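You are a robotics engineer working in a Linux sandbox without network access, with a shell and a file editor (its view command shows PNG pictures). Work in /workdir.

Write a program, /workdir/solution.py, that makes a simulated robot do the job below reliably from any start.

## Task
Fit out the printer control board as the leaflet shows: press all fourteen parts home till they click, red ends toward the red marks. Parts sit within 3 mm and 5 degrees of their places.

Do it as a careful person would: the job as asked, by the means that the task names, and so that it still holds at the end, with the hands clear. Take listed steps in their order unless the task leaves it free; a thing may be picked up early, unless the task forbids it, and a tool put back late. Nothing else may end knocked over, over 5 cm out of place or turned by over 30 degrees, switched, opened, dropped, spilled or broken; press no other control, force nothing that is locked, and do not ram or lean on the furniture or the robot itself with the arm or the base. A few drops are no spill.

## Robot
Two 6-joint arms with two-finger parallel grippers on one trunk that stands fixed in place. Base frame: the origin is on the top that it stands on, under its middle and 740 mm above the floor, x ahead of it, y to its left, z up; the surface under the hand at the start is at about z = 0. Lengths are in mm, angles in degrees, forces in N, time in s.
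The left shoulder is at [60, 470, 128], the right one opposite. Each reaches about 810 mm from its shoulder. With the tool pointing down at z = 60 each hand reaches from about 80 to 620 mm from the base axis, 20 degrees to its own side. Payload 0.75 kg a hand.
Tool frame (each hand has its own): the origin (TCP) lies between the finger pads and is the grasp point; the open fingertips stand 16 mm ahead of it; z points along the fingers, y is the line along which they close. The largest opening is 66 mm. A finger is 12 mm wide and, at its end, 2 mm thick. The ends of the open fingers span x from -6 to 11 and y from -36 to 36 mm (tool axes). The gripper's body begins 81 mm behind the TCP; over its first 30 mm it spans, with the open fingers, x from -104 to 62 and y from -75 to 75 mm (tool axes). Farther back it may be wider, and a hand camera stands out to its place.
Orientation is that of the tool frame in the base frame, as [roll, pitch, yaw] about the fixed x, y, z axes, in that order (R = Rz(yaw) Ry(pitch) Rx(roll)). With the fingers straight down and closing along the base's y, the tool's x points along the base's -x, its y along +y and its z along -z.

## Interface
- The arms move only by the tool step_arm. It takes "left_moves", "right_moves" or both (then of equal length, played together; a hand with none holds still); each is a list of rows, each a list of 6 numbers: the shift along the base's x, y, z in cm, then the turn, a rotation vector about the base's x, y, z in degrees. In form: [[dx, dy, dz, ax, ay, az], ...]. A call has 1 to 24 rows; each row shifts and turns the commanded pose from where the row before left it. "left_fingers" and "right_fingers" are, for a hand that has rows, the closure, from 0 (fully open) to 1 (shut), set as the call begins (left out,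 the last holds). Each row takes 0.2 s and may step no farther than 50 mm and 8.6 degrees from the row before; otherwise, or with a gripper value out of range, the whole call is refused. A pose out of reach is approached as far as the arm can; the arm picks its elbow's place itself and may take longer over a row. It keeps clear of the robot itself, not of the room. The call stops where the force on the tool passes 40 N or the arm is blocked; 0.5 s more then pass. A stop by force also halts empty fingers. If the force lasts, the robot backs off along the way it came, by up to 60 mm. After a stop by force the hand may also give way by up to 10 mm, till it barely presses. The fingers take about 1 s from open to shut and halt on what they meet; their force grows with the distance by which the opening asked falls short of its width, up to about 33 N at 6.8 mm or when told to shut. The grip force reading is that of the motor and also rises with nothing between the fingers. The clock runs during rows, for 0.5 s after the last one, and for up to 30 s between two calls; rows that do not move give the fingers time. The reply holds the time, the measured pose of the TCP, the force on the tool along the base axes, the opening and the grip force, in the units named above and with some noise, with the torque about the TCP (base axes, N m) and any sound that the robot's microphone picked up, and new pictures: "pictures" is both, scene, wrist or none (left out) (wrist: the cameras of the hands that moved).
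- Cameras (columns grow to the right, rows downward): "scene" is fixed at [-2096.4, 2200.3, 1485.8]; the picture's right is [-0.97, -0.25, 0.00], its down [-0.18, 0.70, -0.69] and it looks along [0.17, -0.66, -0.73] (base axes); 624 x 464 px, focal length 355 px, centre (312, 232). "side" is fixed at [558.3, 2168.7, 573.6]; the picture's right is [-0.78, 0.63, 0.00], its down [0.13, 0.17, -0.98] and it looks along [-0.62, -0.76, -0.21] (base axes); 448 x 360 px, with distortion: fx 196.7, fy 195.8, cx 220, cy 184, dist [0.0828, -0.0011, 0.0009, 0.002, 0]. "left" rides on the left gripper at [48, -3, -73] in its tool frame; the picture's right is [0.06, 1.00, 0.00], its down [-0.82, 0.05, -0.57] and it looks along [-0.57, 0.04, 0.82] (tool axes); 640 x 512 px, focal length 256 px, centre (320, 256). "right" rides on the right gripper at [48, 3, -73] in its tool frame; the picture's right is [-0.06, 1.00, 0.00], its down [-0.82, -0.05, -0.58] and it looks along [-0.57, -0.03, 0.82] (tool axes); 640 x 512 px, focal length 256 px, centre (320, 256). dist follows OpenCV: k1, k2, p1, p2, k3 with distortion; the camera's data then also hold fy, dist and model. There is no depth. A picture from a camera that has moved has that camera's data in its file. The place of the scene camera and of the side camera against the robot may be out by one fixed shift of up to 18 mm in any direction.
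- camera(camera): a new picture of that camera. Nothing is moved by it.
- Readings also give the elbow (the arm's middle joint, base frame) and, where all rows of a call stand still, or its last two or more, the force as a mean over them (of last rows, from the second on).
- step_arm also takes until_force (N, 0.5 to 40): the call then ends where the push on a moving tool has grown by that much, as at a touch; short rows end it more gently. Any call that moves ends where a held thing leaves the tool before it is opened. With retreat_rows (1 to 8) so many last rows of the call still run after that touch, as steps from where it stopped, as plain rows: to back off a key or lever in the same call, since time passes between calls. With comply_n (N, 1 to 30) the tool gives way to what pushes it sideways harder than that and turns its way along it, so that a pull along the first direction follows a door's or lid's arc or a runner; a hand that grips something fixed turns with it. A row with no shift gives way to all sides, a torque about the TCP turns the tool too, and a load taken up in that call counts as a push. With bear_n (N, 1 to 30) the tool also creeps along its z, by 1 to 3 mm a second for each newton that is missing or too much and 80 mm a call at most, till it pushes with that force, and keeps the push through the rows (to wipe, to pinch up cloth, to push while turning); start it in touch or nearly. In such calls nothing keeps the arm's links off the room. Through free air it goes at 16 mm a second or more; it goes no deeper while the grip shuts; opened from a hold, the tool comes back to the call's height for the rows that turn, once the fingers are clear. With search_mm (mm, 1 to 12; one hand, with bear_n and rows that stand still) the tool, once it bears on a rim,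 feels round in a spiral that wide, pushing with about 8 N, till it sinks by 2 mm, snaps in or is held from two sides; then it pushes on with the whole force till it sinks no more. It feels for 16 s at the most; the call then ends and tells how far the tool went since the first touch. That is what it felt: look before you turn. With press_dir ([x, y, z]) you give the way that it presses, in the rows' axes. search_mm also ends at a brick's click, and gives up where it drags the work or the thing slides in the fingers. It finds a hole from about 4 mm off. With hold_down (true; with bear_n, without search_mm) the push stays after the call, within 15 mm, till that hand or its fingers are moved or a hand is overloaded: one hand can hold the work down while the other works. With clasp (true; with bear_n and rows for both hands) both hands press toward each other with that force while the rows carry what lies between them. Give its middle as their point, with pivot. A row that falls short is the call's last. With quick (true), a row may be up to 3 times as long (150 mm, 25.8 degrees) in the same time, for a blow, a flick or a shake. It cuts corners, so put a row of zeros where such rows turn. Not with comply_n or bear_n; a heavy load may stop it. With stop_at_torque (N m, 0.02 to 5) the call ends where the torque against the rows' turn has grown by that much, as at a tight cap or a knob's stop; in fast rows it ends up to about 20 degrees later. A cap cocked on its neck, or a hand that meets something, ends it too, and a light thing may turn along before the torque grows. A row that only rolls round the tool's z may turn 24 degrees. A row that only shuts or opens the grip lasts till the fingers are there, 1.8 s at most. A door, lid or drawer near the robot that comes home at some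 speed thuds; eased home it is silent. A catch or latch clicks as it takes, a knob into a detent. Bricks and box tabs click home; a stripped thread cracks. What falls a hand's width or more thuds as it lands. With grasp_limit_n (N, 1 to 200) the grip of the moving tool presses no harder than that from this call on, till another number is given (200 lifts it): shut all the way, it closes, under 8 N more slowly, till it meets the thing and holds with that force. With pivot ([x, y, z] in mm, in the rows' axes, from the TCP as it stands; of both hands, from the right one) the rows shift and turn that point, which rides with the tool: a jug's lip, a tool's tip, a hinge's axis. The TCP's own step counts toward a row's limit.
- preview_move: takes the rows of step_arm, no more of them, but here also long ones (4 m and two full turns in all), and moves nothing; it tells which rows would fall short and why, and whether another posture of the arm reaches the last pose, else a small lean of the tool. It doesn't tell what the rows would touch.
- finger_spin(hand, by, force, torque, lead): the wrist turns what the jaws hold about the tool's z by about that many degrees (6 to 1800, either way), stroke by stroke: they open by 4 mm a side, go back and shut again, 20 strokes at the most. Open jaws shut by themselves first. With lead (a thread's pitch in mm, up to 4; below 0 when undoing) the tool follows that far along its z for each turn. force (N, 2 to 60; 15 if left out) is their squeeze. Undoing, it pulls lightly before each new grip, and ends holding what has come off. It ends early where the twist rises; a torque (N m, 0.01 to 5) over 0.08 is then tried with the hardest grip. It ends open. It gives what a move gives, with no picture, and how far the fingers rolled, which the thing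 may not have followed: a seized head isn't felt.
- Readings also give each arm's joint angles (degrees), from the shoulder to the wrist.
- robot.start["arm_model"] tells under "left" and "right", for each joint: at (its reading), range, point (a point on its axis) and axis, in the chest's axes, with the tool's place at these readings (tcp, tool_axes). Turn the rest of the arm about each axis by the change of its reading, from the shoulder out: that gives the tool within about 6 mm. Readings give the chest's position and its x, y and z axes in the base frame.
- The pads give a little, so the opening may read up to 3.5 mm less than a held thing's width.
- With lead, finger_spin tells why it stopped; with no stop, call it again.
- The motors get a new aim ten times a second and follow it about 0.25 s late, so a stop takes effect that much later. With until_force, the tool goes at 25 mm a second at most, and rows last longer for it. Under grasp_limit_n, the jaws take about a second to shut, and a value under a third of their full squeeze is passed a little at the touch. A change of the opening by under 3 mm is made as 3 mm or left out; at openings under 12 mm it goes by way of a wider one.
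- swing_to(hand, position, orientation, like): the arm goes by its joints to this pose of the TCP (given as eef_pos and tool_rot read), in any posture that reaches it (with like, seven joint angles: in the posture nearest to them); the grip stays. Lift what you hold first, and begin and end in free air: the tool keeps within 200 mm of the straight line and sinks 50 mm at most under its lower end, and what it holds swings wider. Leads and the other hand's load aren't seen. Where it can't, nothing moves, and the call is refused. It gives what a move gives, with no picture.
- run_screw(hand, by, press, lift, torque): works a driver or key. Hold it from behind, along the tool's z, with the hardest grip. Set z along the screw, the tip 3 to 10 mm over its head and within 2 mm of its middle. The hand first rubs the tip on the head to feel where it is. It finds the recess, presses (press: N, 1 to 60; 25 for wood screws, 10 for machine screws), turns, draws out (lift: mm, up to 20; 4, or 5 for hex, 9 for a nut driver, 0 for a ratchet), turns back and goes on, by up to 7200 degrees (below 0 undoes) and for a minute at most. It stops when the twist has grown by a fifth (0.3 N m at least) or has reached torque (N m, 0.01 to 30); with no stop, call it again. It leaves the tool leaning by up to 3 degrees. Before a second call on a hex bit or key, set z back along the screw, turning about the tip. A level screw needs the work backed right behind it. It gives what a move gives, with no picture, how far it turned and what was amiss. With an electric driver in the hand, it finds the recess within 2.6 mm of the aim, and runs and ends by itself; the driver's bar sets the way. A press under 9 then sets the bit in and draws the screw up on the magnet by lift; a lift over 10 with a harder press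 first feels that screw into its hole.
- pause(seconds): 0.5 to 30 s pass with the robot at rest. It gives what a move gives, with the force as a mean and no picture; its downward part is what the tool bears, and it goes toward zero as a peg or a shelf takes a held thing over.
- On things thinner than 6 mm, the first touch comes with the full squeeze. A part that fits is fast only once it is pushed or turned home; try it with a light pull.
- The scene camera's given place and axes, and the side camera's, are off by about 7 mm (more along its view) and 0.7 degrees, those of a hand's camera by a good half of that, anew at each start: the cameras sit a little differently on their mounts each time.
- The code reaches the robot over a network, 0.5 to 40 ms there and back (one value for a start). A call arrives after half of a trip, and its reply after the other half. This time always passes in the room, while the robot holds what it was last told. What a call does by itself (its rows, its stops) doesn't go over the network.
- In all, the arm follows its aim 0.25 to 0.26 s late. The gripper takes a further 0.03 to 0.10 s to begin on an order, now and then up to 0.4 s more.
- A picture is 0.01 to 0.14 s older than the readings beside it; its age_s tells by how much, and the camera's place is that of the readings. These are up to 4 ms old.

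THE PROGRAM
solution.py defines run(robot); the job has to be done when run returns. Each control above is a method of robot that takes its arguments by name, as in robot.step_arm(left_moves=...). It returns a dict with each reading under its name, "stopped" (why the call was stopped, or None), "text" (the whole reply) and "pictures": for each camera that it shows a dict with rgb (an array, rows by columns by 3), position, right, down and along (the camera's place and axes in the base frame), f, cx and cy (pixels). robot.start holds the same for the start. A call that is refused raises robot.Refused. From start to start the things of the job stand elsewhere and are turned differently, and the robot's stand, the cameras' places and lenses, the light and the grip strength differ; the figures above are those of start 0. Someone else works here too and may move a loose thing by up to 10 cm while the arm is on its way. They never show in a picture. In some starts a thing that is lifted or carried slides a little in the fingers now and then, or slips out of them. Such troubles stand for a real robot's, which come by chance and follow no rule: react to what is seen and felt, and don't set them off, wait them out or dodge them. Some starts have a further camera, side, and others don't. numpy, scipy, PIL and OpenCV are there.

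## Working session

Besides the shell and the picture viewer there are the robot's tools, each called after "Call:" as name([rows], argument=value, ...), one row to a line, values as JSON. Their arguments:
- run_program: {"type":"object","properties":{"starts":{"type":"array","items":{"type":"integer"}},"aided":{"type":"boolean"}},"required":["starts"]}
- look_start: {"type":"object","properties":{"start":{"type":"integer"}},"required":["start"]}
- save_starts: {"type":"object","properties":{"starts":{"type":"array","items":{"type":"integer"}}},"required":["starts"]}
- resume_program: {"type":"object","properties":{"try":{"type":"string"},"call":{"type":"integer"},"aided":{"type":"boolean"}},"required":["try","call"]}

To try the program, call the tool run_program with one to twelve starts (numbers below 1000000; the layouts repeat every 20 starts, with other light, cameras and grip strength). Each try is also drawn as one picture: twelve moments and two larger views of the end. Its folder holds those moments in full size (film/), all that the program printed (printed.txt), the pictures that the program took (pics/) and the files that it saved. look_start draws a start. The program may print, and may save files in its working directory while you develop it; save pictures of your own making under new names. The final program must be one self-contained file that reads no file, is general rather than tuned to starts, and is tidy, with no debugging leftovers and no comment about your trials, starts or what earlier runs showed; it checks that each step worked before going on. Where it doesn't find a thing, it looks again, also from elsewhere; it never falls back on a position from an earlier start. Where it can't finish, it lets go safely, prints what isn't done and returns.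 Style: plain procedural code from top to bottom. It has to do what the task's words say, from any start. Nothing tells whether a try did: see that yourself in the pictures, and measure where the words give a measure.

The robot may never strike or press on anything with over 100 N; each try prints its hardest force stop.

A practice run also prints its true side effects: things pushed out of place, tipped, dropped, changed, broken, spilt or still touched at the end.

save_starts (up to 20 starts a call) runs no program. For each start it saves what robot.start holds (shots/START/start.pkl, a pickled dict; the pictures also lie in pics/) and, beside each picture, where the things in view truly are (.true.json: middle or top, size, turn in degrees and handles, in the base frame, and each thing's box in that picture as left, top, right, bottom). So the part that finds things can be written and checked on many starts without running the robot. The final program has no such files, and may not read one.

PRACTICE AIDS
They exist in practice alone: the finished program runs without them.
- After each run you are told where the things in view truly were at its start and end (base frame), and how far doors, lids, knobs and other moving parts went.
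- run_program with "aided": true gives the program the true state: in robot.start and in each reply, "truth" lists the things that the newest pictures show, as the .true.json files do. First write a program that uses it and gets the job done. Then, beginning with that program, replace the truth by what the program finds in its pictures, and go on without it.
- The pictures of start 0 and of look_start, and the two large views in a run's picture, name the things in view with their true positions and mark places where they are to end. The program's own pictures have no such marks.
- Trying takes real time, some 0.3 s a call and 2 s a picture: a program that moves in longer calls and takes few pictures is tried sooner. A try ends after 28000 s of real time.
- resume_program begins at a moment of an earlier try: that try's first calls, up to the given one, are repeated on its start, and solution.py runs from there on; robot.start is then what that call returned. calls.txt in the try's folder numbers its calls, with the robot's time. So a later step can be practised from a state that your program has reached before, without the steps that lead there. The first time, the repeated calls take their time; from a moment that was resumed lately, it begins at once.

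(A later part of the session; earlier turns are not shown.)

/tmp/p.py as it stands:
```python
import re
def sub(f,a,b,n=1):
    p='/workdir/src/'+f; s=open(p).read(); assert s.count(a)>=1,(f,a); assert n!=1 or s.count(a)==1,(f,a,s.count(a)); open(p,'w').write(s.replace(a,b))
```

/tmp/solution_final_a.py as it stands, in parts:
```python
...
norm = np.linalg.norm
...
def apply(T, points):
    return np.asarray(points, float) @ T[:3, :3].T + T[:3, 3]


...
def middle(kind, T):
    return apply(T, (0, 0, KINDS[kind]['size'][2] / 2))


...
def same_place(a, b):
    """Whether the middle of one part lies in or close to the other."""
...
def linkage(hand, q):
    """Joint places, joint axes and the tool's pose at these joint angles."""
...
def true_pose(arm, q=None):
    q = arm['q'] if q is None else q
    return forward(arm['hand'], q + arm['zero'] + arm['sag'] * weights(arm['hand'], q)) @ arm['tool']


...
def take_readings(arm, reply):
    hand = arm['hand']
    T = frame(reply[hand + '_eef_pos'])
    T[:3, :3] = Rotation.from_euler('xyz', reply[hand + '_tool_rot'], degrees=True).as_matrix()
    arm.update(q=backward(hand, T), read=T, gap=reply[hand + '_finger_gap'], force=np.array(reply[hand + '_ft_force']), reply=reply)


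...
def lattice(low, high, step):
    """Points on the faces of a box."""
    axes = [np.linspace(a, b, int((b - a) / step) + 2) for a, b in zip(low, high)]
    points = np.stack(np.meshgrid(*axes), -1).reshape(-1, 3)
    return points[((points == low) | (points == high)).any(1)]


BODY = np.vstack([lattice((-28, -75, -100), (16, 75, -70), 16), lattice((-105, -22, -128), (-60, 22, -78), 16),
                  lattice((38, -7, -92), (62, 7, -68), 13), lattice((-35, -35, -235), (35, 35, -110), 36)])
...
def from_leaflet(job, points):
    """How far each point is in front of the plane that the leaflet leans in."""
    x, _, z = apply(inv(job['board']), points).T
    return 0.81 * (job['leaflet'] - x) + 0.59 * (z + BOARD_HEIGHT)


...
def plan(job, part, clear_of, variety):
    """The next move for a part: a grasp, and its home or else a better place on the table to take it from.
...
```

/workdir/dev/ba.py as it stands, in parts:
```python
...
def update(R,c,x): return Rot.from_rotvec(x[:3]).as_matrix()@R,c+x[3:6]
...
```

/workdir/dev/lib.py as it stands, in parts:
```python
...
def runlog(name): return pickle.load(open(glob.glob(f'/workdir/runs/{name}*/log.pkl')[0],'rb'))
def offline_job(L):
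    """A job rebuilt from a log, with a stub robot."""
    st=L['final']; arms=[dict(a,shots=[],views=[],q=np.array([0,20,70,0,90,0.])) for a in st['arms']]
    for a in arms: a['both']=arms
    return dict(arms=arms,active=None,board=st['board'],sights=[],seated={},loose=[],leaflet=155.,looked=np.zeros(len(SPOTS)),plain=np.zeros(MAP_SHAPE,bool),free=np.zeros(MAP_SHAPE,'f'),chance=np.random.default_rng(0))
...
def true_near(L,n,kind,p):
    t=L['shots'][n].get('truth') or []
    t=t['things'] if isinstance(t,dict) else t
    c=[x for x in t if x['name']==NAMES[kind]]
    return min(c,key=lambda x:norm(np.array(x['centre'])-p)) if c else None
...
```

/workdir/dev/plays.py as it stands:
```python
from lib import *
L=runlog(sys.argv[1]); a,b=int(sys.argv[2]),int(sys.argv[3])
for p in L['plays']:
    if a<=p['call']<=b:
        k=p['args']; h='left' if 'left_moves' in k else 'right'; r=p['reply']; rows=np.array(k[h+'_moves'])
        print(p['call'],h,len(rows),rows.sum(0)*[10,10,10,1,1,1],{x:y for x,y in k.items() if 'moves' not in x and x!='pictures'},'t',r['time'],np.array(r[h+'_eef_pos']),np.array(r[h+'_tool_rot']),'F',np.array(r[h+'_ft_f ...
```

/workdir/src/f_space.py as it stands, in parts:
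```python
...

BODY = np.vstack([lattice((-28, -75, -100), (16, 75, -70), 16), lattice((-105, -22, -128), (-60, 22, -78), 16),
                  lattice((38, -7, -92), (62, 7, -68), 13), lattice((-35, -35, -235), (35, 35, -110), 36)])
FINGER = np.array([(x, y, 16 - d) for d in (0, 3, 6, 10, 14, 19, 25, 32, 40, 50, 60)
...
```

Call:
run_program(starts=[200,201,202,203,204,205,206,207,208,209])

```text
start 200: the program ran to its end; ended at 1192 s after 369 calls; force stops 0; side effects: none; picture: runs/028_start200/film.png
truly, at the start (base frame, mm): stepper driver middle [238.0, 130.0, 14.0], turned -127.0 degrees; stepper driver middle [431.0, 158.0, 14.0], turned -162.0 degrees; stepper driver middle [467.0, -51.0, 14.0], turned -103.0 degrees; stepper driver middle [242.0, 254.0, 14.0], turned 36.0 degrees; red fuse middle [323.0, -194.0, 4.0], turned -13.0 degrees; plug-in relay middle [410.0, 279.0, 17.0], turned -4.0 degrees; yellow fuse middle [187.0, 56.0, 5.0], turned 93.0 degrees; plug-in relay middle [443.0, 115.0, 10.0], turned -60.0 degrees; terminal block middle [238.0, -166.0, 11.0], turned -90.0 degrees; terminal block middle [428.0, -181.0, 14.0], turned -18.0 degrees; processor module middle [260.0, -212.0, 8.0], turned -70.0 degrees; menu knob middle [222.0, 1.0, 10.0], turned 46.0 degrees; scrap tray middle [350.0, 383.0, 13.0], turned -90.0 degrees; leaflet middle [602.0, 40.0, 133.0], turned -90.0 degrees; new gear middle [215.0, 452.0, 9.0], turned -90.0 degrees
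truly, at the end (base frame, mm): stepper driver middle [379.0, 8.0, 34.0], turned -90.0 degrees; stepper driver middle [379.0, 47.0, 34.0], turned -90.0 degrees; stepper driver middle [379.0, 123.0, 34.0], turned -90.0 degrees; stepper driver middle [379.0, 84.0, 34.0], turned -90.0 degrees; red fuse middle [341.0, 127.0, 31.0], turned -90.0 degrees; plug-in relay middle [303.0, 90.0, 37.0], turned 90.0 degrees; yellow fuse middle [307.0, 127.0, 31.0], turned 90.0 degrees; plug-in relay middle [335.0, 90.0, 37.0], turned -92.0 degrees; terminal block middle [385.0, -37.0, 33.0], turned 90.0 degrees; terminal block middle [347.0, -36.0, 33.0], turned -91.0 degrees; terminal block middle [309.0, -37.0, 33.0], turned -90.0 degrees; processor module middle [343.0, 22.0, 29.0], turned -90.0 degrees; display module middle [303.0, 40.0, 29.0], turned -90.0 degrees; menu knob middle [303.0, -5.0, 37.0], turned 38.0 degrees; leaflet middle [602.0, 40.0, 133.0], turned -90.0 degrees
All fourteen parts clicked home and show in their sockets.

start 201: the program ran to its end; ended at 1164 s after 336 calls; force stops 0; side effects: none; picture: runs/028_start201/film.png
truly, at the start (base frame, mm): stepper driver middle [486.0, 97.0, 12.0], turned 148.0 degrees; stepper driver middle [451.0, -3.0, 14.0], turned -177.0 degrees; plug-in relay middle [383.0, 254.0, 17.0], turned 38.0 degrees; yellow fuse middle [483.0, -96.0, 5.0], turned 157.0 degrees; plug-in relay middle [293.0, 221.0, 17.0], turned -44.0 degrees; terminal block middle [472.0, -55.0, 14.0], turned 60.0 degrees; terminal block middle [282.0, -204.0, 12.0], turned 80.0 degrees; display module middle [243.0, 58.0, 10.0], turned 13.0 degrees; scrap tray middle [350.0, 383.0, 13.0], turned -90.0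 degrees; leaflet middle [616.0, 66.0, 133.0], turned -89.0 degrees; worn gear middle [405.0, 538.0, 9.0], turned -90.0 degrees
truly, at the end (base frame, mm): stepper driver middle [379.0, 85.0, 34.0], turned -90.0 degrees; stepper driver middle [379.0, 47.0, 34.0], turned -90.0 degrees; stepper driver middle [379.0, 9.0, 34.0], turned -90.0 degrees; stepper driver middle [379.0, 123.0, 34.0], turned -90.0 degrees; red fuse middle [341.0, 128.0, 31.0], turned 91.0 degrees; plug-in relay middle [335.0, 89.0, 37.0], turned 90.0 degrees; yellow fuse middle [307.0, 127.0, 31.0], turned -90.0 degrees; plug-in relay middle [303.0, 90.0, 37.0], turned 90.0 degrees; terminal block middle [385.0, -36.0, 33.0], turned -91.0 degrees; terminal block middle [347.0, -36.0, 33.0], turned 89.0 degrees; terminal block middle [309.0, -36.0, 33.0], turned 90.0 degrees; processor module middle [343.0, 22.0, 28.0], turned -90.0 degrees; display module middle [303.0, 39.0, 30.0], turned -90.0 degrees; menu knob middle [303.0, -4.0, 37.0], turned -53.0 degrees; scrap tray middle [350.0, 383.0, 13.0], turned -90.0 degrees; leaflet middle [619.0, 66.0, 133.0], turned -89.0 degrees
All fourteen parts clicked home and show in their sockets.

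start 202: the program ran to its end; ended at 1101 s after 341 calls; force stops 0; side effects: none; picture: runs/028_start202/film.png
truly, at the start (base frame, mm): stepper driver middle [406.0, 214.0, 14.0], turned 176.0 degrees; stepper driver middle [448.0, 201.0, 14.0], turned 53.0 degrees; stepper driver middle [360.0, 195.0, 14.0], turned 15.0 degrees; stepper driver middle [247.0, 192.0, 14.0], turned -36.0 degrees; red fuse middle [207.0, -39.0, 5.0], turned 118.0 degrees; plug-in relay middle [313.0, 212.0, 17.0], turned 33.0 degrees; yellow fuse middle [398.0, -236.0, 3.0], turned -3.0 degrees; plug-in relay middle [237.0, 119.0, 17.0], turned 5.0 degrees; terminal block middle [215.0, 35.0, 14.0], turned 18.0 degrees; terminal block middle [442.0, 162.0, 14.0], turned -125.0 degrees; display module middle [250.0, -231.0, 8.0], turned -96.0 degrees; menu knob middle [196.0, 75.0, 10.0], turned 86.0 degrees; leaflet middle [620.0, 73.0, 133.0], turned -89.0 degrees; scrap tray middle [350.0, 383.0, 13.0], turned -90.0 degrees
truly, at the end (base frame, mm): stepper driver middle [379.0, 47.0, 34.0], turned -90.0 degrees; stepper driver middle [379.0, 85.0, 34.0], turned -90.0 degrees; stepper driver middle [379.0, 123.0, 34.0], turned -90.0 degrees; stepper driver middle [379.0, 9.0, 34.0], turned -90.0 degrees; red fuse middle [341.0, 127.0, 31.0], turned 91.0 degrees; plug-in relay middle [335.0, 90.0, 37.0], turned 90.0 degrees; yellow fuse middle [307.0, 127.0, 31.0], turned 90.0 degrees; plug-in relay middle [303.0, 90.0, 37.0], turned 90.0 degrees; terminal block middle [309.0, -36.0, 33.0], turned -90.0 degrees; terminal block middle [347.0, -36.0, 33.0], turned 90.0 degrees; terminal block middle [385.0, -36.0, 33.0], turned 90.0 degrees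; processor module middle [343.0, 22.0, 29.0], turned -90.0 degrees; display module middle [303.0, 40.0, 30.0], turned -90.0 degrees; menu knob middle [303.0, -4.0, 37.0], turned 80.0 degrees; leaflet middle [620.0, 73.0, 133.0], turned -89.0 degrees; scrap tray middle [350.0, 383.0, 13.0], turned -90.0 degrees
All fourteen parts clicked home and show in their sockets.

start 203: the program ran to its end; ended at 1138 s after 346 calls; force stops 0; side effects: none; picture: runs/028_start203/film.png
truly, at the start (base frame, mm): stepper driver middle [254.0, 295.0, 14.0], turned -138.0 degrees; stepper driver middle [243.0, 187.0, 14.0], turned -61.0 degrees; stepper driver middle [292.0, 237.0, 14.0], turned -138.0 degrees; stepper driver middle [171.0, 54.0, 12.0], turned -38.0 degrees; red fuse middle [477.0, 59.0, 5.0], turned 131.0 degrees; plug-in relay middle [188.0, 119.0, 17.0], turned 88.0 degrees; yellow fuse middle [350.0, -259.0, 3.0], turned 116.0 degrees; terminal block middle [174.0, -120.0, 12.0], turned 135.0 degrees; terminal block middle [452.0, -32.0, 14.0], turned 103.0 degrees; terminal block middle [492.0, -194.0, 12.0], turned -155.0 degrees; processor module middle [473.0, 231.0, 9.0], turned -70.0 degrees; display module middle [232.0, 43.0, 10.0], turned -148.0 degrees; menu knob middle [481.0, 136.0, 10.0], turned 130.0 degrees; scrap tray middle [350.0, 383.0, 13.0], turned -90.0 degrees; leaflet middle [619.0, 48.0, 133.0], turned -90.0 degrees; worn gear middle [405.0, 538.0, 9.0], turned -90.0 degrees
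truly, at the end (base frame, mm): stepper driver middle [379.0, 47.0, 34.0], turned -90.0 degrees; stepper driver middle [379.0, 8.0, 34.0], turned -90.0 degrees; stepper driver middle [379.0, 85.0, 34.0], turned -90.0 degrees; stepper driver middle [379.0, 123.0, 34.0], turned -90.0 degrees; red fuse middle [341.0, 128.0, 31.0], turned -90.0 degrees; plug-in relay middle [303.0, 90.0, 37.0], turned 90.0 degrees; yellow fuse middle [307.0, 127.0, 31.0], turned -90.0 degrees; plug-in relay middle [335.0, 90.0, 37.0], turned 90.0 degrees; terminal block middle [309.0, -37.0, 33.0], turned 90.0 degrees; terminal block middle [385.0, -37.0, 33.0], turned 90.0 degrees; terminal block middle [347.0, -37.0, 33.0], turned 90.0 degrees; processor module middle [343.0, 21.0, 28.0], turned -90.0 degrees; display module middle [303.0, 39.0, 30.0], turned -90.0 degrees; menu knob middle [303.0, -4.0, 37.0], turned 124.0 degrees; leaflet middle [619.0, 48.0, 133.0], turned -90.0 degrees; scrap tray middle [350.0, 383.0, 13.0], turned -90.0 degrees
All fourteen parts clicked home and show in their sockets.

start 204: the program ran to its end; ended at 1128 s after 349 calls; force stops 0; side effects: none; picture: runs/028_start204/film.png
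truly, at the start (base frame, mm): stepper driver middle [246.0, 374.0, 14.0], turned -114.0 degrees; stepper driver middle [396.0, 249.0, 14.0], turned 38.0 degrees; stepper driver middle [468.0, -34.0, 14.0], turned -154.0 degrees; plug-in relay middle [318.0, 281.0, 17.0], turned 170.0 degrees; yellow fuse middle [412.0, -112.0, 8.0], turned -139.0 degrees; plug-in relay middle [407.0, 189.0, 17.0], turned 113.0 degrees; terminal block middle [293.0, -227.0, 12.0], turned -141.0 degrees; display module middle [458.0, 127.0, 10.0], turned -33.0 degrees; leaflet middle [619.0, 48.0, 133.0], turned -90.0 degrees; scrap tray middle [350.0, 383.0, 13.0], turned -90.0 degrees
truly, at the end (base frame, mm): stepper driver middle [379.0, 47.0, 34.0], turned -90.0 degrees; stepper driver middle [379.0, 122.0, 34.0], turned -90.0 degrees; stepper driver middle [379.0, 85.0, 34.0], turned -90.0 degrees; stepper driver middle [379.0, 9.0, 34.0], turned -90.0 degrees; red fuse middle [341.0, 127.0, 31.0], turned -90.0 degrees; plug-in relay middle [335.0, 90.0, 37.0], turned -90.0 degrees; yellow fuse middle [307.0, 127.0, 31.0], turned 91.0 degrees; plug-in relay middle [303.0, 90.0, 37.0], turned 90.0 degrees; terminal block middle [347.0, -36.0, 33.0], turned -90.0 degrees; terminal block middle [385.0, -37.0, 33.0], turned 90.0 degrees; terminal block middle [309.0, -37.0, 33.0], turned 90.0 degrees; processor module middle [343.0, 21.0, 29.0], turned -90.0 degrees; display module middle [303.0, 39.0, 30.0], turned -90.0 degrees; menu knob middle [303.0, -5.0, 37.0], turned 155.0 degrees; leaflet middle [619.0, 48.0, 133.0], turned -90.0 degrees; scrap tray middle [350.0, 383.0, 13.0], turned -90.0 degrees
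All fourteen parts clicked home and show in their sockets.

start 205: the program ran to its end; ended at 1141 s after 351 calls; force stops 0; side effects: none; picture: runs/028_start205/film.png
truly, at the start (base frame, mm): stepper driver middle [244.0, -141.0, 14.0], turned -144.0 degrees; stepper driver middle [450.0, -28.0, 14.0], turned -115.0 degrees; stepper driver middle [414.0, 185.0, 14.0], turned -7.0 degrees; red fuse middle [411.0, -287.0, 5.0], turned 86.0 degrees; plug-in relay middle [432.0, 72.0, 17.0], turned -42.0 degrees; yellow fuse middle [209.0, -295.0, 4.0], turned -35.0 degrees; terminal block middle [342.0, -183.0, 14.0], turned 142.0 degrees; processor module middle [277.0, -322.0, 7.0], turned 48.0 degrees; display module middle [352.0, -308.0, 8.0], turned 86.0 degrees; menu knob middle [247.0, 68.0, 10.0], turned 62.0 degrees; leaflet middle [619.0, -52.0, 133.0], turned -90.0 degrees; scrap tray middle [350.0, 283.0, 13.0], turned -90.0 degrees
truly, at the end (base frame, mm): stepper driver middle [379.0, -92.0, 34.0], turned -90.0 degrees; stepper driver middle [379.0, -16.0, 34.0], turned -90.0 degrees; stepper driver middle [379.0, 23.0, 34.0], turned -90.0 degrees; stepper driver middle [379.0, -53.0, 34.0], turned -90.0 degrees; red fuse middle [341.0, 28.0, 31.0], turned 88.0 degrees; plug-in relay middle [303.0, -10.0, 37.0], turned 90.0 degrees; yellow fuse middle [307.0, 28.0, 31.0], turned 90.0 degrees; plug-in relay middle [335.0, -11.0, 37.0], turned 90.0 degrees; terminal block middle [385.0, -137.0, 33.0], turned 88.0 degrees; terminal block middle [309.0, -137.0, 33.0], turned 90.0 degrees; terminal block middle [347.0, -137.0, 33.0], turned -90.0 degrees; processor module middle [343.0, -78.0, 28.0], turned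 -90.0 degrees; display module middle [303.0, -60.0, 30.0], turned -90.0 degrees; menu knob middle [303.0, -104.0, 37.0], turned 58.0 degrees; leaflet middle [619.0, -52.0, 133.0], turned -90.0 degrees; scrap tray middle [350.0, 283.0, 13.0], turned -90.0 degrees
All fourteen parts clicked home and show in their sockets.

start 206: the program ran to its end; ended at 1193 s after 386 calls; force stops 1, the hardest at 40 N; side effects: none; picture: runs/028_start206/film.png
truly, at the start (base frame, mm): stepper driver middle [225.0, 211.0, 14.0], turned -4.0 degrees; stepper driver middle [366.0, 128.0, 14.0], turned -137.0 degrees; stepper driver middle [212.0, 137.0, 14.0], turned -112.0 degrees; stepper driver middle [169.0, 205.0, 14.0], turned 9.0 degrees; red fuse middle [122.0, -135.0, 3.0], turned 67.0 degrees; plug-in relay middle [322.0, 126.0, 17.0], turned -53.0 degrees; yellow fuse middle [337.0, 176.0, 5.0], turned 139.0 degrees; plug-in relay middle [482.0, 248.0, 15.0], turned -123.0 degrees; terminal block middle [212.0, -173.0, 17.0], turned -109.0 degrees; terminal block middle [69.0, -130.0, 12.0], turned 176.0 degrees; terminal block middle [380.0, -2.0, 14.0], turned -171.0 degrees; processor module middle [87.0, 106.0, 7.0], turned 23.0 degrees; display module middle [140.0, 27.0, 10.0], turned -144.0 degrees; menu knob middle [418.0, -117.0, 10.0], turned 106.0 degrees; scrap tray middle [300.0, 333.0, 13.0], turned -90.0 degrees; worn gear middle [355.0, 488.0, 9.0], turned -90.0 degrees
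truly, at the end (base frame, mm): stepper driver middle [329.0, 73.0, 34.0], turned -90.0 degrees; stepper driver middle [329.0, -41.0, 34.0], turned -90.0 degrees; stepper driver middle [329.0, -3.0, 34.0], turned -90.0 degrees; stepper driver middle [329.0, 35.0, 34.0], turned -90.0 degrees; red fuse middle [291.0, 78.0, 31.0], turned 89.0 degrees; plug-in relay middle [253.0, 39.0, 37.0], turned 90.0 degrees; yellow fuse middle [257.0, 78.0, 31.0], turned 89.0 degrees; plug-in relay middle [285.0, 40.0, 37.0], turned -86.0 degrees; terminal block middle [259.0, -86.0, 33.0], turned -90.0 degrees; terminal block middle [335.0, -86.0, 33.0], turned 90.0 degrees; terminal block middle [297.0, -86.0, 33.0], turned 90.0 degrees; processor module middle [293.0, -28.0, 28.0], turned -90.0 degrees; display module middle [253.0, -10.0, 29.0], turned -90.0 degrees; menu knob middle [253.0, -54.0, 37.0], turned 117.0 degrees; leaflet middle [564.0, -40.0, 133.0], turned -90.0 degrees; scrap tray middle [300.0, 333.0, 13.0], turned -90.0 degrees
All fourteen parts clicked home and show in their sockets.

start 207: the program ran to its end; ended at 1153 s after 353 calls; force stops 0; side effects: none; picture: runs/028_start207/film.png
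truly, at the start (base frame, mm): stepper driver middle [330.0, 320.0, 14.0], turned -46.0 degrees; stepper driver middle [255.0, 205.0, 14.0], turned -168.0 degrees; stepper driver middle [472.0, 261.0, 14.0], turned 4.0 degrees; plug-in relay middle [437.0, 191.0, 17.0], turned 36.0 degrees; plug-in relay middle [343.0, 224.0, 17.0], turned 79.0 degrees; terminal block middle [403.0, 249.0, 14.0], turned 111.0 degrees; scrap tray middle [350.0, 433.0, 13.0], turned -90.0 degrees; new gear middle [215.0, 502.0, 9.0], turned -90.0 degrees; leaflet middle [616.0, 111.0, 133.0], turned -90.0 degrees; worn gear middle [405.0, 588.0, 9.0], turned -90.0 degrees
truly, at the end (base frame, mm): stepper driver middle [379.0, 172.0, 34.0], turned -90.0 degrees; stepper driver middle [379.0, 97.0, 34.0], turned -90.0 degrees; stepper driver middle [379.0, 135.0, 34.0], turned -90.0 degrees; stepper driver middle [379.0, 59.0, 34.0], turned -90.0 degrees; red fuse middle [341.0, 177.0, 31.0], turned -90.0 degrees; plug-in relay middle [335.0, 140.0, 37.0], turned 90.0 degrees; yellow fuse middle [307.0, 178.0, 31.0], turned 90.0 degrees; plug-in relay middle [303.0, 140.0, 37.0], turned 90.0 degrees; terminal block middle [309.0, 14.0, 33.0], turned -90.0 degrees; terminal block middle [347.0, 14.0, 33.0], turned 90.0 degrees; terminal block middle [385.0, 14.0, 33.0], turned 90.0 degrees; processor module middle [343.0, 72.0, 28.0], turned -90.0 degrees; display module middle [303.0, 89.0, 29.0], turned -90.0 degrees; menu knob middle [303.0, 46.0, 37.0], turned -82.0 degrees; leaflet middle [616.0, 111.0, 133.0], turned -90.0 degrees; scrap tray middle [350.0, 433.0, 13.0], turned -90.0 degrees
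All fourteen parts clicked home and show in their sockets.

start 208: the program ran to its end; ended at 1061 s after 323 calls; force stops 0; side effects: none; picture: runs/028_start208/film.png
truly, at the start (base frame, mm): stepper driver middle [516.0, 231.0, 12.0], turned 51.0 degrees; stepper driver middle [373.0, 190.0, 14.0], turned -156.0 degrees; stepper driver middle [439.0, 28.0, 14.0], turned -29.0 degrees; stepper driver middle [248.0, 86.0, 14.0], turned -154.0 degrees; plug-in relay middle [339.0, 136.0, 10.0], turned -180.0 degrees; terminal block middle [311.0, -288.0, 12.0], turned 29.0 degrees; terminal block middle [463.0, -118.0, 14.0], turned 54.0 degrees; processor module middle [427.0, 233.0, 9.0], turned -106.0 degrees; display module middle [244.0, -62.0, 10.0], turned -20.0 degrees; scrap tray middle [350.0, 333.0, 13.0], turned -90.0 degrees; leaflet middle [623.0, -19.0, 133.0], turned -90.0 degrees; worn gear middle [405.0, 488.0, 9.0], turned -90.0 degrees; leaflet middle [618.0, 518.0, 133.0], turned -90.0 degrees
truly, at the end (base frame, mm): stepper driver middle [379.0, -3.0, 34.0], turned -90.0 degrees; stepper driver middle [379.0, 35.0, 34.0], turned -90.0 degrees; stepper driver middle [379.0, 73.0, 34.0], turned -90.0 degrees; stepper driver middle [379.0, -41.0, 34.0], turned -90.0 degrees; red fuse middle [341.0, 78.0, 31.0], turned 90.0 degrees; plug-in relay middle [335.0, 40.0, 37.0], turned 90.0 degrees; yellow fuse middle [307.0, 78.0, 31.0], turned 90.0 degrees; plug-in relay middle [303.0, 40.0, 37.0], turned 90.0 degrees; terminal block middle [309.0, -86.0, 33.0], turned -90.0 degrees; terminal block middle [385.0, -86.0, 33.0], turned 90.0 degrees; terminal block middle [347.0, -86.0, 33.0], turned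 90.0 degrees; processor module middle [343.0, -29.0, 29.0], turned -90.0 degrees; display module middle [303.0, -10.0, 29.0], turned -90.0 degrees; menu knob middle [303.0, -54.0, 37.0], turned 108.0 degrees; leaflet middle [623.0, -19.0, 133.0], turned -90.0 degrees; scrap tray middle [350.0, 333.0, 13.0], turned -90.0 degrees
All fourteen parts clicked home and show in their sockets.

start 209: the program ran to its end; ended at 1143 s after 340 calls; force stops 0; side effects: none; picture: runs/028_start209/film.png
truly, at the start (base frame, mm): stepper driver middle [317.0, 234.0, 14.0], turned 94.0 degrees; stepper driver middle [449.0, -90.0, 14.0], turned 114.0 degrees; red fuse middle [212.0, -186.0, 5.0], turned -60.0 degrees; yellow fuse middle [382.0, 208.0, 5.0], turned 100.0 degrees; plug-in relay middle [259.0, 108.0, 17.0], turned 122.0 degrees; terminal block middle [477.0, 96.0, 14.0], turned 138.0 degrees; terminal block middle [350.0, -223.0, 7.0], turned 177.0 degrees; terminal block middle [382.0, -169.0, 9.0], turned -12.0 degrees; processor module middle [224.0, 227.0, 9.0], turned -68.0 degrees; display module middle [278.0, -253.0, 8.0], turned 99.0 degrees; menu knob middle [470.0, -9.0, 10.0], turned -61.0 degrees; leaflet middle [621.0, 56.0, 133.0], turned -90.0 degrees; scrap tray middle [350.0, 383.0, 13.0], turned -90.0 degrees
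truly, at the end (base frame, mm): stepper driver middle [379.0, 47.0, 34.0], turned -90.0 degrees; stepper driver middle [379.0, 85.0, 34.0], turned -90.0 degrees; stepper driver middle [379.0, 123.0, 34.0], turned -90.0 degrees; stepper driver middle [379.0, 8.0, 34.0], turned -90.0 degrees; red fuse middle [341.0, 128.0, 31.0], turned 93.0 degrees; plug-in relay middle [335.0, 90.0, 37.0], turned -89.0 degrees; yellow fuse middle [307.0, 128.0, 31.0], turned 90.0 degrees; plug-in relay middle [303.0, 90.0, 37.0], turned 90.0 degrees; terminal block middle [309.0, -36.0, 33.0], turned 90.0 degrees; terminal block middle [347.0, -37.0, 33.0], turned -89.0 degrees; terminal block middle [385.0, -37.0, 33.0], turned 90.0 degrees; processor module middle [343.0, 22.0, 28.0], turned -90.0 degrees; display module middle [303.0, 40.0, 29.0], turned -90.0 degrees; menu knob middle [303.0, -4.0, 37.0], turned -53.0 degrees; new gear middle [215.0, 452.0, 9.0], turned -90.0 degrees; scrap tray middle [350.0, 383.0, 13.0], turned -90.0 degrees
All fourteen parts clicked home and show in their sockets.
```

```bash
cd /workdir && cat > dev/t_margin.py <<'E'
from lib import *
import collections
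st=collections.defaultdict(list)
for name in sys.argv[1:]:
    L=runlog(name); B=L['final']['board']
    leaf=[(n,t['centre']) for n,s in enumerate(L['shots']) for t in ((s['truth']['things'] if isinstance(s['truth'],dict) else s['truth']) or []) if t['name']=='leaflet' and abs(t['centre'][1]-B[1,3])<150]
    for (n0,a),(n1,b) in zip(leaf,leaf[1:]):
        if norm(np.array(a)-b)>1.5: print(name,'leaflet',n0,n1,a,b)
    for i,(kind,home) in sorted(L['final']['seated'].items()):
        p=middle(kind,B@home); seq=[]
        for n,s in enumerate(L['shots']):
            t=true_near(L,n,kind,p)
            if t and norm(np.array(t['centre'])-p)<5:
                yaw=0 if kind=='knob' else (t['yaw']+90+180)%360-180 if kind in('display','processor','driver') else (t['yaw']+90+90)%180-90
                seq.append((n,round(yaw),t['tilt']))
        if seq:
            st[kind].append(np.hypot(*seq[-1][1:]))
            if np.hypot(*seq[-1][1:])>2.9: print(name,i,kind,[b for a,b in zip([(0,99,99)]+seq,seq) if a[1:]!=b[1:]])
for k,v in st.items(): print(k,len(v),np.bincount(np.round(v).astype(int)))
E
./py dev/t_margin.py $(cd runs; ls -d 022_start* 025_start* 026_start* 027_start*)
```

```text
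022_start68 8 relay [(77, -2, 3)]
022_start68 9 relay [(82, -1, 3)]
022_start75 7 yellow fuse [(81, -3, 1)]
025_start88 6 red fuse [(67, 3, 1)]
025_start88 9 relay [(87, 0, 4)]
027_start93 leaflet 103 104 [620.0, -155.0, 133.0] [624.0, -154.0, 133.0]
display 18 [ 0 17  1]
processor 16 [ 1 12  3]
driver 61 [59  2]
red fuse 17 [ 3 12  1  1]
relay 33 [12 15  2  2  2]
knob 18 [18]
terminal 37 [35  2]
yellow fuse 17 [4 9 3 1]
```

```bash
cd /workdir && grep -E "/(10[1-5])\]" runs/027_start93/trace.txt | cut -c1-200; cat > dev/t_leaf.py <<'E'
from lib import *
for name in sys.argv[1:]:
    L=runlog(name); F=L['final']; job=offline_job(L); job['leaflet']=F['leaflet']; B=F['board']
    leaf=[t for s in L['shots'][:25] for t in ((s['truth']['things'] if isinstance(s['truth'],dict) else s['truth']) or []) if t['name']=='leaflet' and abs(t['centre'][1]-B[1,3])<150][0]
    rows=[]
    for m in L['moves']:
        if m['call']<30: continue
        arm=[a for a in job['arms'] if a['hand']==m['hand']][0]
        for q,tag in [(q,'path') for q in m['path']]+[(m['q'],'end')]:
            T=true_pose(arm,q); d=from_leaflet(job,apply(T,BODY)); pl=linkage(arm['hand'],q)[0]
            rows.append((d.min(),m['call'],tag,BODY[d.argmin()],apply(T,BODY[d.argmin()])))
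    r=min(rows,key=lambda r:r[0])
    print(name,'foot',F['leaflet'],'true centre-board',round(leaf['centre'][0]-B[0,3]),'least',round(r[0],1),*r[1:])
print(leaf)
E
./py dev/t_leaf.py $(cd runs; ls -d 025_start* 027_start*)
```

```text
[316/102]   held fit 0.74 [] [ 0.1 -0.1 -0.1]   tip [-0.  -0.5 14.2] gap 15.9
[318/103]   held fit 0.84 match 0.71 turn 2 0.73 [ 0.2  0.1 -0. ]   tip [-0.  -0.3 14.1] gap 15.9
[328/103]   press True 3 [-0.2 -0.7  5.6 -0.1  0.1  0.2] [ 0.2 -0.  -1.1  0.8  0.3 -0.6] 15.9 [4.  2.2 2.5]
[330/103] ==== 12 terminal
[332/105] examine right terminal [ 168.  -216.2   12. ] t10.4 -> terminal [ 167.3 -217.6   10.6] t10.9
[332/105] pick right w 17 gap 32 tilt 0 cost 0.0 home tip [-0.  0. 14.]
025_start78 foot 178.0 true centre-board 276 least 22.5 153 path [-105.   22.  -78.] [ 497.1  -125.17   73.42]
025_start79 foot 172.0 true centre-board 269 least 17.1 178 path [-105.  -22.  -78.] [ 577.06 -198.33  107.06]
025_start80 foot 160.5 true centre-board 262 least 34.6 169 path [-105.   22. -128.] [ 532.47 -238.84  105.73]
025_start81 foot 176.0 true centre-board 268 least 20.6 91 end [-105.  -22.  -78.] [558.08 155.14  79.62]
025_start82 foot 178.0 true centre-board 279 least 24.0 322 end [-105.  -22.  -78.] [553.59 289.33  89.42]
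025_start83 foot 177.5 true centre-board 277 least 19.5 255 path [-105.   22.  -78.] [569.59  73.96 101.69]
025_start84 foot 178.0 true centre-board 272 least 21.2 265 path [-105.  -22.  -78.] [566.34 259.73  94.94]
025_start85 foot 177.5 true centre-board 276 least 15.5 174 path [ 62.  -7. -92.] [ 529.43 -288.63   38.56]
025_start86 foot 174.0 true centre-board 271 least 23.3 238 end [-28.  75. -70.] [513.73 316.44 111.58]
025_start87 foot 175.0 true centre-board 268 least 25.3 48 path [-105.   22.  -78.] [ 545.67 -149.07   74.28]
025_start88 foot 181.5 true centre-board 277 least 13.1 135 end [-28. -75. -70.] [585.66 208.42 101.82]
025_start89 foot 179.0 true centre-board 268 least 20.6 312 path [-105.   22.  -78.] [ 569.54 -152.48   90.78]
027_start90 foot 163.5 true centre-board 261 least 25.9 46 end [-105.  -22.  -78.] [544.19 232.84  92.37]
027_start91 foot 178.0 true centre-board 277 least 15.4 84 end [-105.  -22.  -78.] [578.95 218.29 106.81]
027_start92 foot 165.0 true centre-board 265 least 22.0 85 end [-105.  -22.  -78.] [586.85 166.81 149.52]
027_start93 foot 179.0 true centre-board 277 least 19.2 325 path [-105.  -22. -128.] [ 558.19 -259.44   81.66]
{'name': 'leaflet', 'centre': [620.0, -155.0, 133.0], 'size': [420.0, 193.0, 265.0], 'yaw': -91.0, 'tilt': 0, 'foot_top_z': [0.0, 265.0]}
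```

```bash
cd /workdir && grep -E "^\[(3[01][0-9]|32[0-9])/" runs/027_start93/trace.txt | cut -c1-200; ./py dev/plays.py 027_start93 317 331 | cut -c1-220; ./py - <<'E'
import sys; sys.path.insert(0,'/workdir/dev')
from lib import *
L=runlog('027_start93'); job=offline_job(L); job['leaflet']=L['final']['leaflet']
for m in L['moves']:
    if m['call'] in (318,324,325,330,331):
        arm=[a for a in job['arms'] if a['hand']==m['hand']][0]; T=true_pose(arm,m['q']); pl=linkage(arm['hand'],m['q'])[0]
        print(m['call'],m['hand'],m['q'].round(),'x',T[:3,0],'z',T[:3,2],'elbow',pl[2].round(),'wrist',pl[4].round(),from_leaflet(job,pl[[2,4]]).round(), from_leaflet(job,apply(T,BODY)).min().round())
E
```

```text
[305/98]   press True 3 [ 0.1 -0.2  8.   0.1 -0.1 -0.1] [ 0.2  0.2 -0.3  0.6 -0.6 -0.3] 16.8 [-1.  -0.6  2.3]
[307/98] ==== 11 terminal
[311/100] examine right terminal L [ 333.9 -420.2    7.2] t11.7 -> terminal L [ 334.1 -419.9    6.5] t12.6
[311/100] pick right w 17 gap 32 tilt 50 cost 3.4 home tip [ 0. -0. 14.]
[316/102]   held fit 0.74 [] [ 0.1 -0.1 -0.1]   tip [-0.  -0.5 14.2] gap 15.9
[318/103]   held fit 0.84 match 0.71 turn 2 0.73 [ 0.2  0.1 -0. ]   tip [-0.  -0.3 14.1] gap 15.9
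[328/103]   press True 3 [-0.2 -0.7  5.6 -0.1  0.1  0.2] [ 0.2 -0.  -1.1  0.8  0.3 -0.6] 15.9 [4.  2.2 2.5]
317 right 24 [ 62.57 159.32  84.65 -37.63  83.55  -3.84] {} t 1119.7 [ 397.5 -277.2  106.9] [ 151.2  -31.8 -158.6] F [-12.9  -3.9  -1.2] gap 15.9 
318 right 10 [ -3.28  41.87 -47.69 -24.31   4.66  -6.41] {} t 1122.2 [ 395.7 -235.1   60.8] [-179.5  -40.7  177.4] F [3.1 1.3 4.1] gap 15.9 
319 right 4 [ 4.15  0.96 -4.    0.39 -0.71 -0.02] {} t 1125.3 [ 397.  -234.5   55.6] [-179.4  -40.8  177.3] F [-13.3  -6.8   3. ] gap 15.9 
320 right 2 [ 0.66 -0.7  -0.1   0.13 -0.05 -0.  ] {} t 1126.3 [ 397.2 -234.4   55.6] [-179.4  -40.8  177.3] F [-12.7  -5.6   2.4] gap 15.9 
321 right 2 [ 0.23 -0.41 -0.2  -0.02 -0.09  0.16] {} t 1127.2 [ 398.3 -234.8   54.4] [-179.5  -40.3  177.6] F [-3.8 -1.7  3.1] gap 15.9 
322 right 2 [-1.73  0.06  1.44 -0.29  0.66 -0.37] {} t 1128.2 [ 397.9 -234.6   55.2] [-179.6  -40.7  177.4] F [-9.8 -4.   0.6] gap 15.9 
323 right 2 [-0.37 -0.38  0.3   0.02  0.13  0.19] {} t 1129.1 [ 398.1 -234.8   55.1] [-179.6  -40.7  177.3] F [-3.  -2.   1.8] gap 15.9 
324 right 2 [-0.75  0.37  0.65  0.22  0.28  0.09] {} t 1130.1 [ 397.8 -235.    55.3] [-179.7  -40.8  177.6] F [-6.8 -2.7  0.9] gap 15.9 
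325 right 5 [-1.46  0.44 -9.56 -0.37 -0.35  0.06] {} t 1131.6 [ 397.3 -234.    51.3] [-179.5  -40.4  177.5] F [2.9 1.3 5. ] gap 15.9 
326 right 2 [-0.73 -2.06  1.27 -0.18  0.57  0.01] {} t 1132.5 [ 396.4 -234.5   50.9] [-179.8  -40.7  177.8] F [-1.6  1.1  5.3] gap 15.9 
327 right 2 [ 2.17  0.45 -1.83 -0.14 -0.81 -0.36] {} t 1133.5 [ 396.7 -234.7   50.4] [-179.6  -40.6  177.7] F [-3.2 -1.1  6.5] gap 15.9 
328 right 6 [0. 0. 0. 0. 0. 0.] {'press_dir': [0.03538247096119653, -0.048130340349916034, -0.998214180968434], 'bear_n': 24, 'search_mm': 3} t 1136.9 [ 397.  -235.3   43.9] [-179.9  -39.7  177. ] F [4.  2.2 2.5] gap 15.
329 right 2 [0. 0. 0. 0. 0. 0.] {'right_fingers': 0.6515151515151515} t 1138.0 [ 397.  -235.3   43.9] [-179.9  -39.7  177. ] F [3.8 1.3 0.4] gap 22.8 
330 right 8 [ 1.22  0.89 39.84  0.77 -1.34  0.01] {} t 1140.2 [ 396.7 -235.6   71.7] [-179.9  -39.9  177.1] F [-3.4 -1.2 -5.7] gap 22.8 
331 right 18 [-189.17   28.3   -19.67   -1.58   -8.66    7.75] {'right_fingers': 0.0} t 1144.8 [ 212.4 -205.1   72.9] [-179.5  -28.7 -175.2] F [1.  0.2 3.7] gap 66.0 
318 right [ 26.  40.  71.  19. 106.  28.] x [-0.77 -0.    0.64] z [-0.64  0.   -0.77] elbow [ 274. -364.  319.] wrist [ 526. -239.  212.] [389. 122.] 26.0
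324 right [ 26.  41.  70.  19. 105.  27.] x [-0.77 -0.01  0.64] z [-0.64  0.   -0.77] elbow [ 277. -363.  315.] wrist [ 528. -239.  206.] [384. 117.] 21.0
325 right [ 26.  41.  71.  18. 104.  28.] x [-0.77 -0.01  0.64] z [-0.64  0.   -0.77] elbow [ 277. -362.  314.] wrist [ 527. -238.  203.] [384. 116.] 20.0
330 right [ 26.  39.  71.  19. 106.  28.] x [-0.78  0.    0.63] z [-0.63  0.01 -0.78] elbow [ 271. -367.  324.] wrist [ 525. -242.  225.] [395. 131.] 34.0
331 right [ 48.  11. 111.  19.  80.  36.] x [-0.88 -0.12  0.47] z [-0.46 -0.06 -0.88] elbow [ 139. -383.  410.] wrist [ 308. -195.  248.] [553. 320.] 200.0
```

View /workdir/runs/028_start206/film.png

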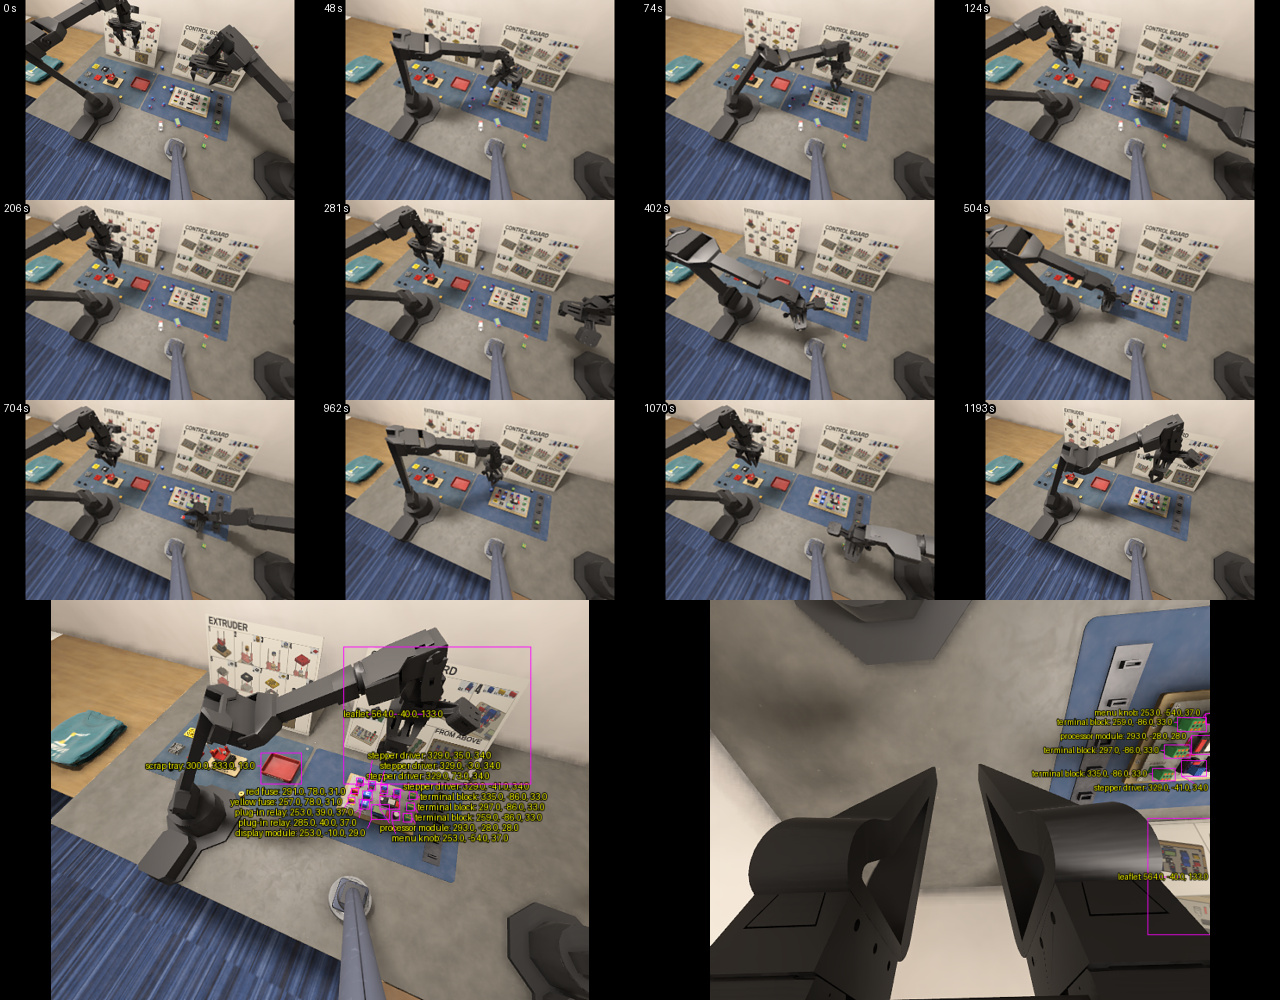

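```bash
cd /workdir && ls runs/028_start206 runs/028_start206/film; ls runs/028_start206/pics | tail -4; cat dev/t_plan3.py | head -40; cat dev/v.py | head -30
```

```text
runs/028_start206:
calls.txt
film
film.png
pics
printed.txt
solution.py

runs/028_start206/film:
00_0s.png
01_48s.png
02_74s.png
03_124s.png
04_206s.png
05_281s.png
06_402s.png
07_504s.png
08_704s.png
09_962s.png
10_1070s.png
11_1193s.png
433_right.json
433_right.png
437_left.json
437_left.png
from lib import *
from multiprocessing import Pool
cv2.setNumThreads(1)
def one(name):
    L=runlog(name); s=[s for s in L['shots'] if len(s['state']['seated'])==2][0]; rng=np.random.default_rng(int(name[-2:])); out=name
    for part in listed(s['state'],'driver',8)[:3]:
        job=offline_job(L); job.update(board=s['state']['board'],leaflet=s['state']['leaflet'],seated=dict(s['state']['seated']),loose=list(s['state']['loose']),free=L['job']['free'])
        forget(job,part); r=rng.integers(1,4); p=middle('driver',part['pose']); part=dict(part,pose=grounded(job,'driver',resting('driver',RESTS['driver'][r][0],p,rng.uniform(0,360)))[0]); out+=f' | r{r}'; t=time.time()
        for i in range(2,2+rng.integers(0,4)): job['seated'][i]=('driver',socket_poses(i)[0])
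        for k in range(4):
            o=plan(job,part,[],0)
            if not o: out+=' NONE'; break
            out+=f" {o['cost']:.0f}"+('home%.0f'%np.degrees(np.arccos(-o['grip'][2,2])) if 'home' in o else 'up' if o['place'][2,2]>.5 else 'side')
            if 'home' in o: break
            part=dict(part,pose=o['place'] if o['place'][2,2]<.5 else grounded(job,'driver',frame(middle('driver',o['place']))@levelled('driver',frame(-middle('driver',o['place']))@o['place'],0))[0])
        out+=f' {time.time()-t:.0f}s'
    return out
with Pool(2) as P: print(*P.map(one,sys.argv[1:],1),sep='\n')
import cv2,numpy as np,pickle
def mont(ims,cols,path='/tmp/a.png',scale=1,labels=None,interp=cv2.INTER_CUBIC):
    ims=[cv2.resize(np.ascontiguousarray(i),None,fx=scale,fy=scale,interpolation=interp if scale>=1 else cv2.INTER_AREA) for i in ims]
    H=max(i.shape[0] for i in ims);W=max(i.shape[1] for i in ims)
    rows=(len(ims)+cols-1)//cols
    M=np.zeros((H*rows,W*cols,3),np.uint8)
    for k,i in enumerate(ims):
        M[k//cols*H:k//cols*H+i.shape[0],k%cols*W:k%cols*W+i.shape[1]]=i
        if labels is not None: cv2.putText(M,str(labels[k]),(k%cols*W+3,k//cols*H+14),0,0.5,(255,255,0),1,cv2.LINE_AA)
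    cv2.imwrite(path,M[:,:,::-1])
def load(run): 
    import glob
    return pickle.load(open(glob.glob(f'/workdir/runs/{run}*/log.pkl')[0],'rb'))
def pic(r): return r['pictures'][r['hand']]
def ortho(p,x0,x1,y0,y1,z,s=4):
    X,Y=np.meshgrid(np.arange(x1,x0,-1/s),np.arange(y1,y0,-1/s),indexing='ij')
    P=np.stack([X,Y,X*0+z],-1)-p['position']
    d=P@p['along'];u=p['cx']+p['f']*(P@p['right'])/d;v=p['cy']+p['f']*(P@p['down'])/d
    return cv2.remap(p['rgb'],(u-.5).astype('f'),(v-.5).astype('f'),cv2.INTER_CUBIC)
def plot(series,W=1300,H=220,path='/tmp/a.png'):
    ims=[]
    for title,ys in series:
        im=np.full((H,W,3),255,np.uint8); al=np.concatenate([np.ravel(y) for y in ys]); lo,hi=np.nanmin(al),np.nanmax(al); hi+=1e-6
        Y=lambda y:int(H-8-(y-lo)/(hi-lo)*(H-24))
        for t in np.linspace(lo,hi,5): cv2.line(im,(40,Y(t)),(W,Y(t)),(225,225,225)); cv2.putText(im,f'{t:.1f}',(0,Y(t)+4),0,.38,(0,0,0))
        for y,c in zip(ys,[(200,0,0),(0,150,0),(0,0,220),(200,120,0),(150,0,150),(0,150,150)]):
            pts=[(int(45+i*(W-50)/max(len(y)-1,1)),Y(v)) for i,v in enumerate(y) if np.isfinite(v)]
            cv2.polylines(im,[np.array(pts)],False,c,1,cv2.LINE_AA)
        cv2.putText(im,title,(60,12),0,.45,(0,0,0)); ims.append(im)
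    cv2.imwrite(path,np.vstack(ims)[:,:,::-1])
```

```bash
cd /workdir && cat > dev/t_leaf2.py <<'E'
from lib import *
EXTRA=lattice((-122,-22,-140),(-90,22,-112),16)
out=[]
for name in sys.argv[1:]:
    L=runlog(name); F=L['final']; job=offline_job(L); B=F['board']
    leaf=[t for s in L['shots'] for t in ((s['truth']['things'] if isinstance(s['truth'],dict) else s['truth']) or []) if t['name']=='leaflet' and abs(t['centre'][1]-B[1,3])<150]
    c=np.array(leaf[0]['centre']); shift=norm(np.array(leaf[-1]['centre'])-c); job['leaflet']=c[0]-96.5-B[0,3]; rows=[]
    for p in L['plays'][30:]:
        for arm in job['arms']:
            if arm['hand']+'_moves' not in p['args']: continue
            take_readings(arm,p['reply']); T=true_pose(arm); r=[]
            for pts in (BODY,EXTRA):
                P=apply(T,pts); d=from_leaflet(job,P)+1000*(abs(P[:,1]-c[1])>210); r.append(d.min())
            rows.append((min(r),*r,p['call'],*(T[:3,:3].T@[.81,0,-.59])))
    out.append((min(rows),name,shift))
for r,name,shift in sorted(out)[:14]: print(name,'shift',round(shift,1),'old/new',np.round(r[1:3]),'call',r[3],'dir',np.round(r[4:],2))
E
./py dev/t_leaf2.py $(cd runs; ls -d 018_start* 02[0-2]_start* 025_start* 027_start*)
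```

```text
018_start53 shift 5.1 old/new [16. -2.] call 343 dir [-1.   -0.01 -0.07]
027_start93 shift 4.1 old/new [19.  1.] call 328 dir [-1.    0.   -0.05]
018_start54 shift 0.0 old/new [20.  9.] call 189 dir [-0.95 -0.26  0.16]
025_start81 shift 0.0 old/new [17. 13.] call 91 dir [-0.67 -0.72  0.21]
021_start77 shift 0.0 old/new [24. 14.] call 327 dir [-0.95  0.27  0.17]
027_start90 shift 0.0 old/new [27. 16.] call 46 dir [-0.95 -0.26  0.16]
018_start50 shift 0.0 old/new [34. 16.] call 269 dir [-1.    0.03 -0.08]
021_start71 shift 0.0 old/new [17. 25.] call 89 dir [-0.67 -0.45  0.59]
027_start92 shift 0.0 old/new [28. 17.] call 253 dir [-0.98 -0.16  0.15]
018_start51 shift 0.0 old/new [17. 26.] call 88 dir [-0.67 -0.46  0.59]
027_start91 shift 0.0 old/new [17. 26.] call 84 dir [-0.67 -0.47  0.58]
020_start59 shift 0.0 old/new [17. 30.] call 371 dir [-0.62 -0.4   0.68]
020_start61 shift 0.0 old/new [18. 62.] call 185 dir [-0.24 -0.74  0.64]
021_start70 shift 0.0 old/new [36. 18.] call 283 dir [-1.    0.01 -0.08]
```

```bash
cd /workdir && cat > dev/t_plan4.py <<'E'
from lib import *
from multiprocessing import Pool
cv2.setNumThreads(1)
def one(name):
    L=runlog(name); out=name[4:]
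    for s in L['shots']:
        if not s.get('found'): continue
        job=offline_job(L); st=s['state']; part=s['found']
        job.update(board=st['board'],leaflet=st['leaflet'],seated=dict(st['seated']),loose=[p for p in st['loose'] if not same_place(p,part)]+[part],free=L['job']['free'])
        o=plan(job,part,[],0)
        out+=' NONE' if not o else f" {o['cost']:.1f}"+('' if 'home' in o else 's')
    return out
with Pool(2) as P: print(*P.map(one,sys.argv[1:],1),sep='\n')
E
R=$(cd runs; ls -d 025_start* 027_start* 021_start7[4-7]); ./py dev/t_plan4.py $R > /tmp/before.txt; python3 - <<'E'
import sys; sys.path.insert(0,'/tmp')
from p import sub
sub('f_space.py', """lattice((-105, -22, -128), (-60, 22, -78), 16),
                  lattice((38""", """lattice((-105, -22, -128), (-60, 22, -78), 16),
                  lattice((-127, -22, -140), (-112, 22, -112), 16), lattice((38""")
E
sed -n 14,18p src/f_space.py; ./py dev/t_plan4.py $R > /tmp/after.txt; python3 - <<'E'
for a,b in zip(open('/tmp/before.txt'),open('/tmp/after.txt')):
    a,b=a.split(),b.split(); print(a[0],len(a)-1,[(i,x,y) for i,(x,y) in enumerate(zip(a,b)) if x!=y or x=='NONE'])
E
```

```text
BODY = np.vstack([lattice((-28, -75, -100), (16, 75, -70), 16), lattice((-105, -22, -128), (-60, 22, -78), 16),
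                  lattice((-127, -22, -140), (-112, 22, -112), 16), lattice((38, -7, -92), (62, 7, -68), 13), lattice((-35, -35, -235), (35, 35, -110), 36)])
FINGER = np.array([(x, y, 16 - d) for d in (0, 3, 6, 10, 14, 19, 25, 32, 40, 50, 60)
                   for x in np.linspace(-1.6 - 0.38 * d, 8.3 + 0.194 * d + 7 * (d > 55), 4) for y in (0.105 * d, min(1.5 + 0.44 * d, 24))])
None 0 []
None 0 []
None 0 []
None 0 []
start78 16 [(9, '6.9s', '7.6s'), (10, '3.7', '4.7')]
start79 18 []
start80 17 []
start81 17 []
start82 16 []
start83 16 []
start84 17 []
start85 17 []
start86 16 []
start87 15 []
start88 16 []
start89 20 []
start90 15 []
start91 16 []
start92 17 []
start93 17 []
```

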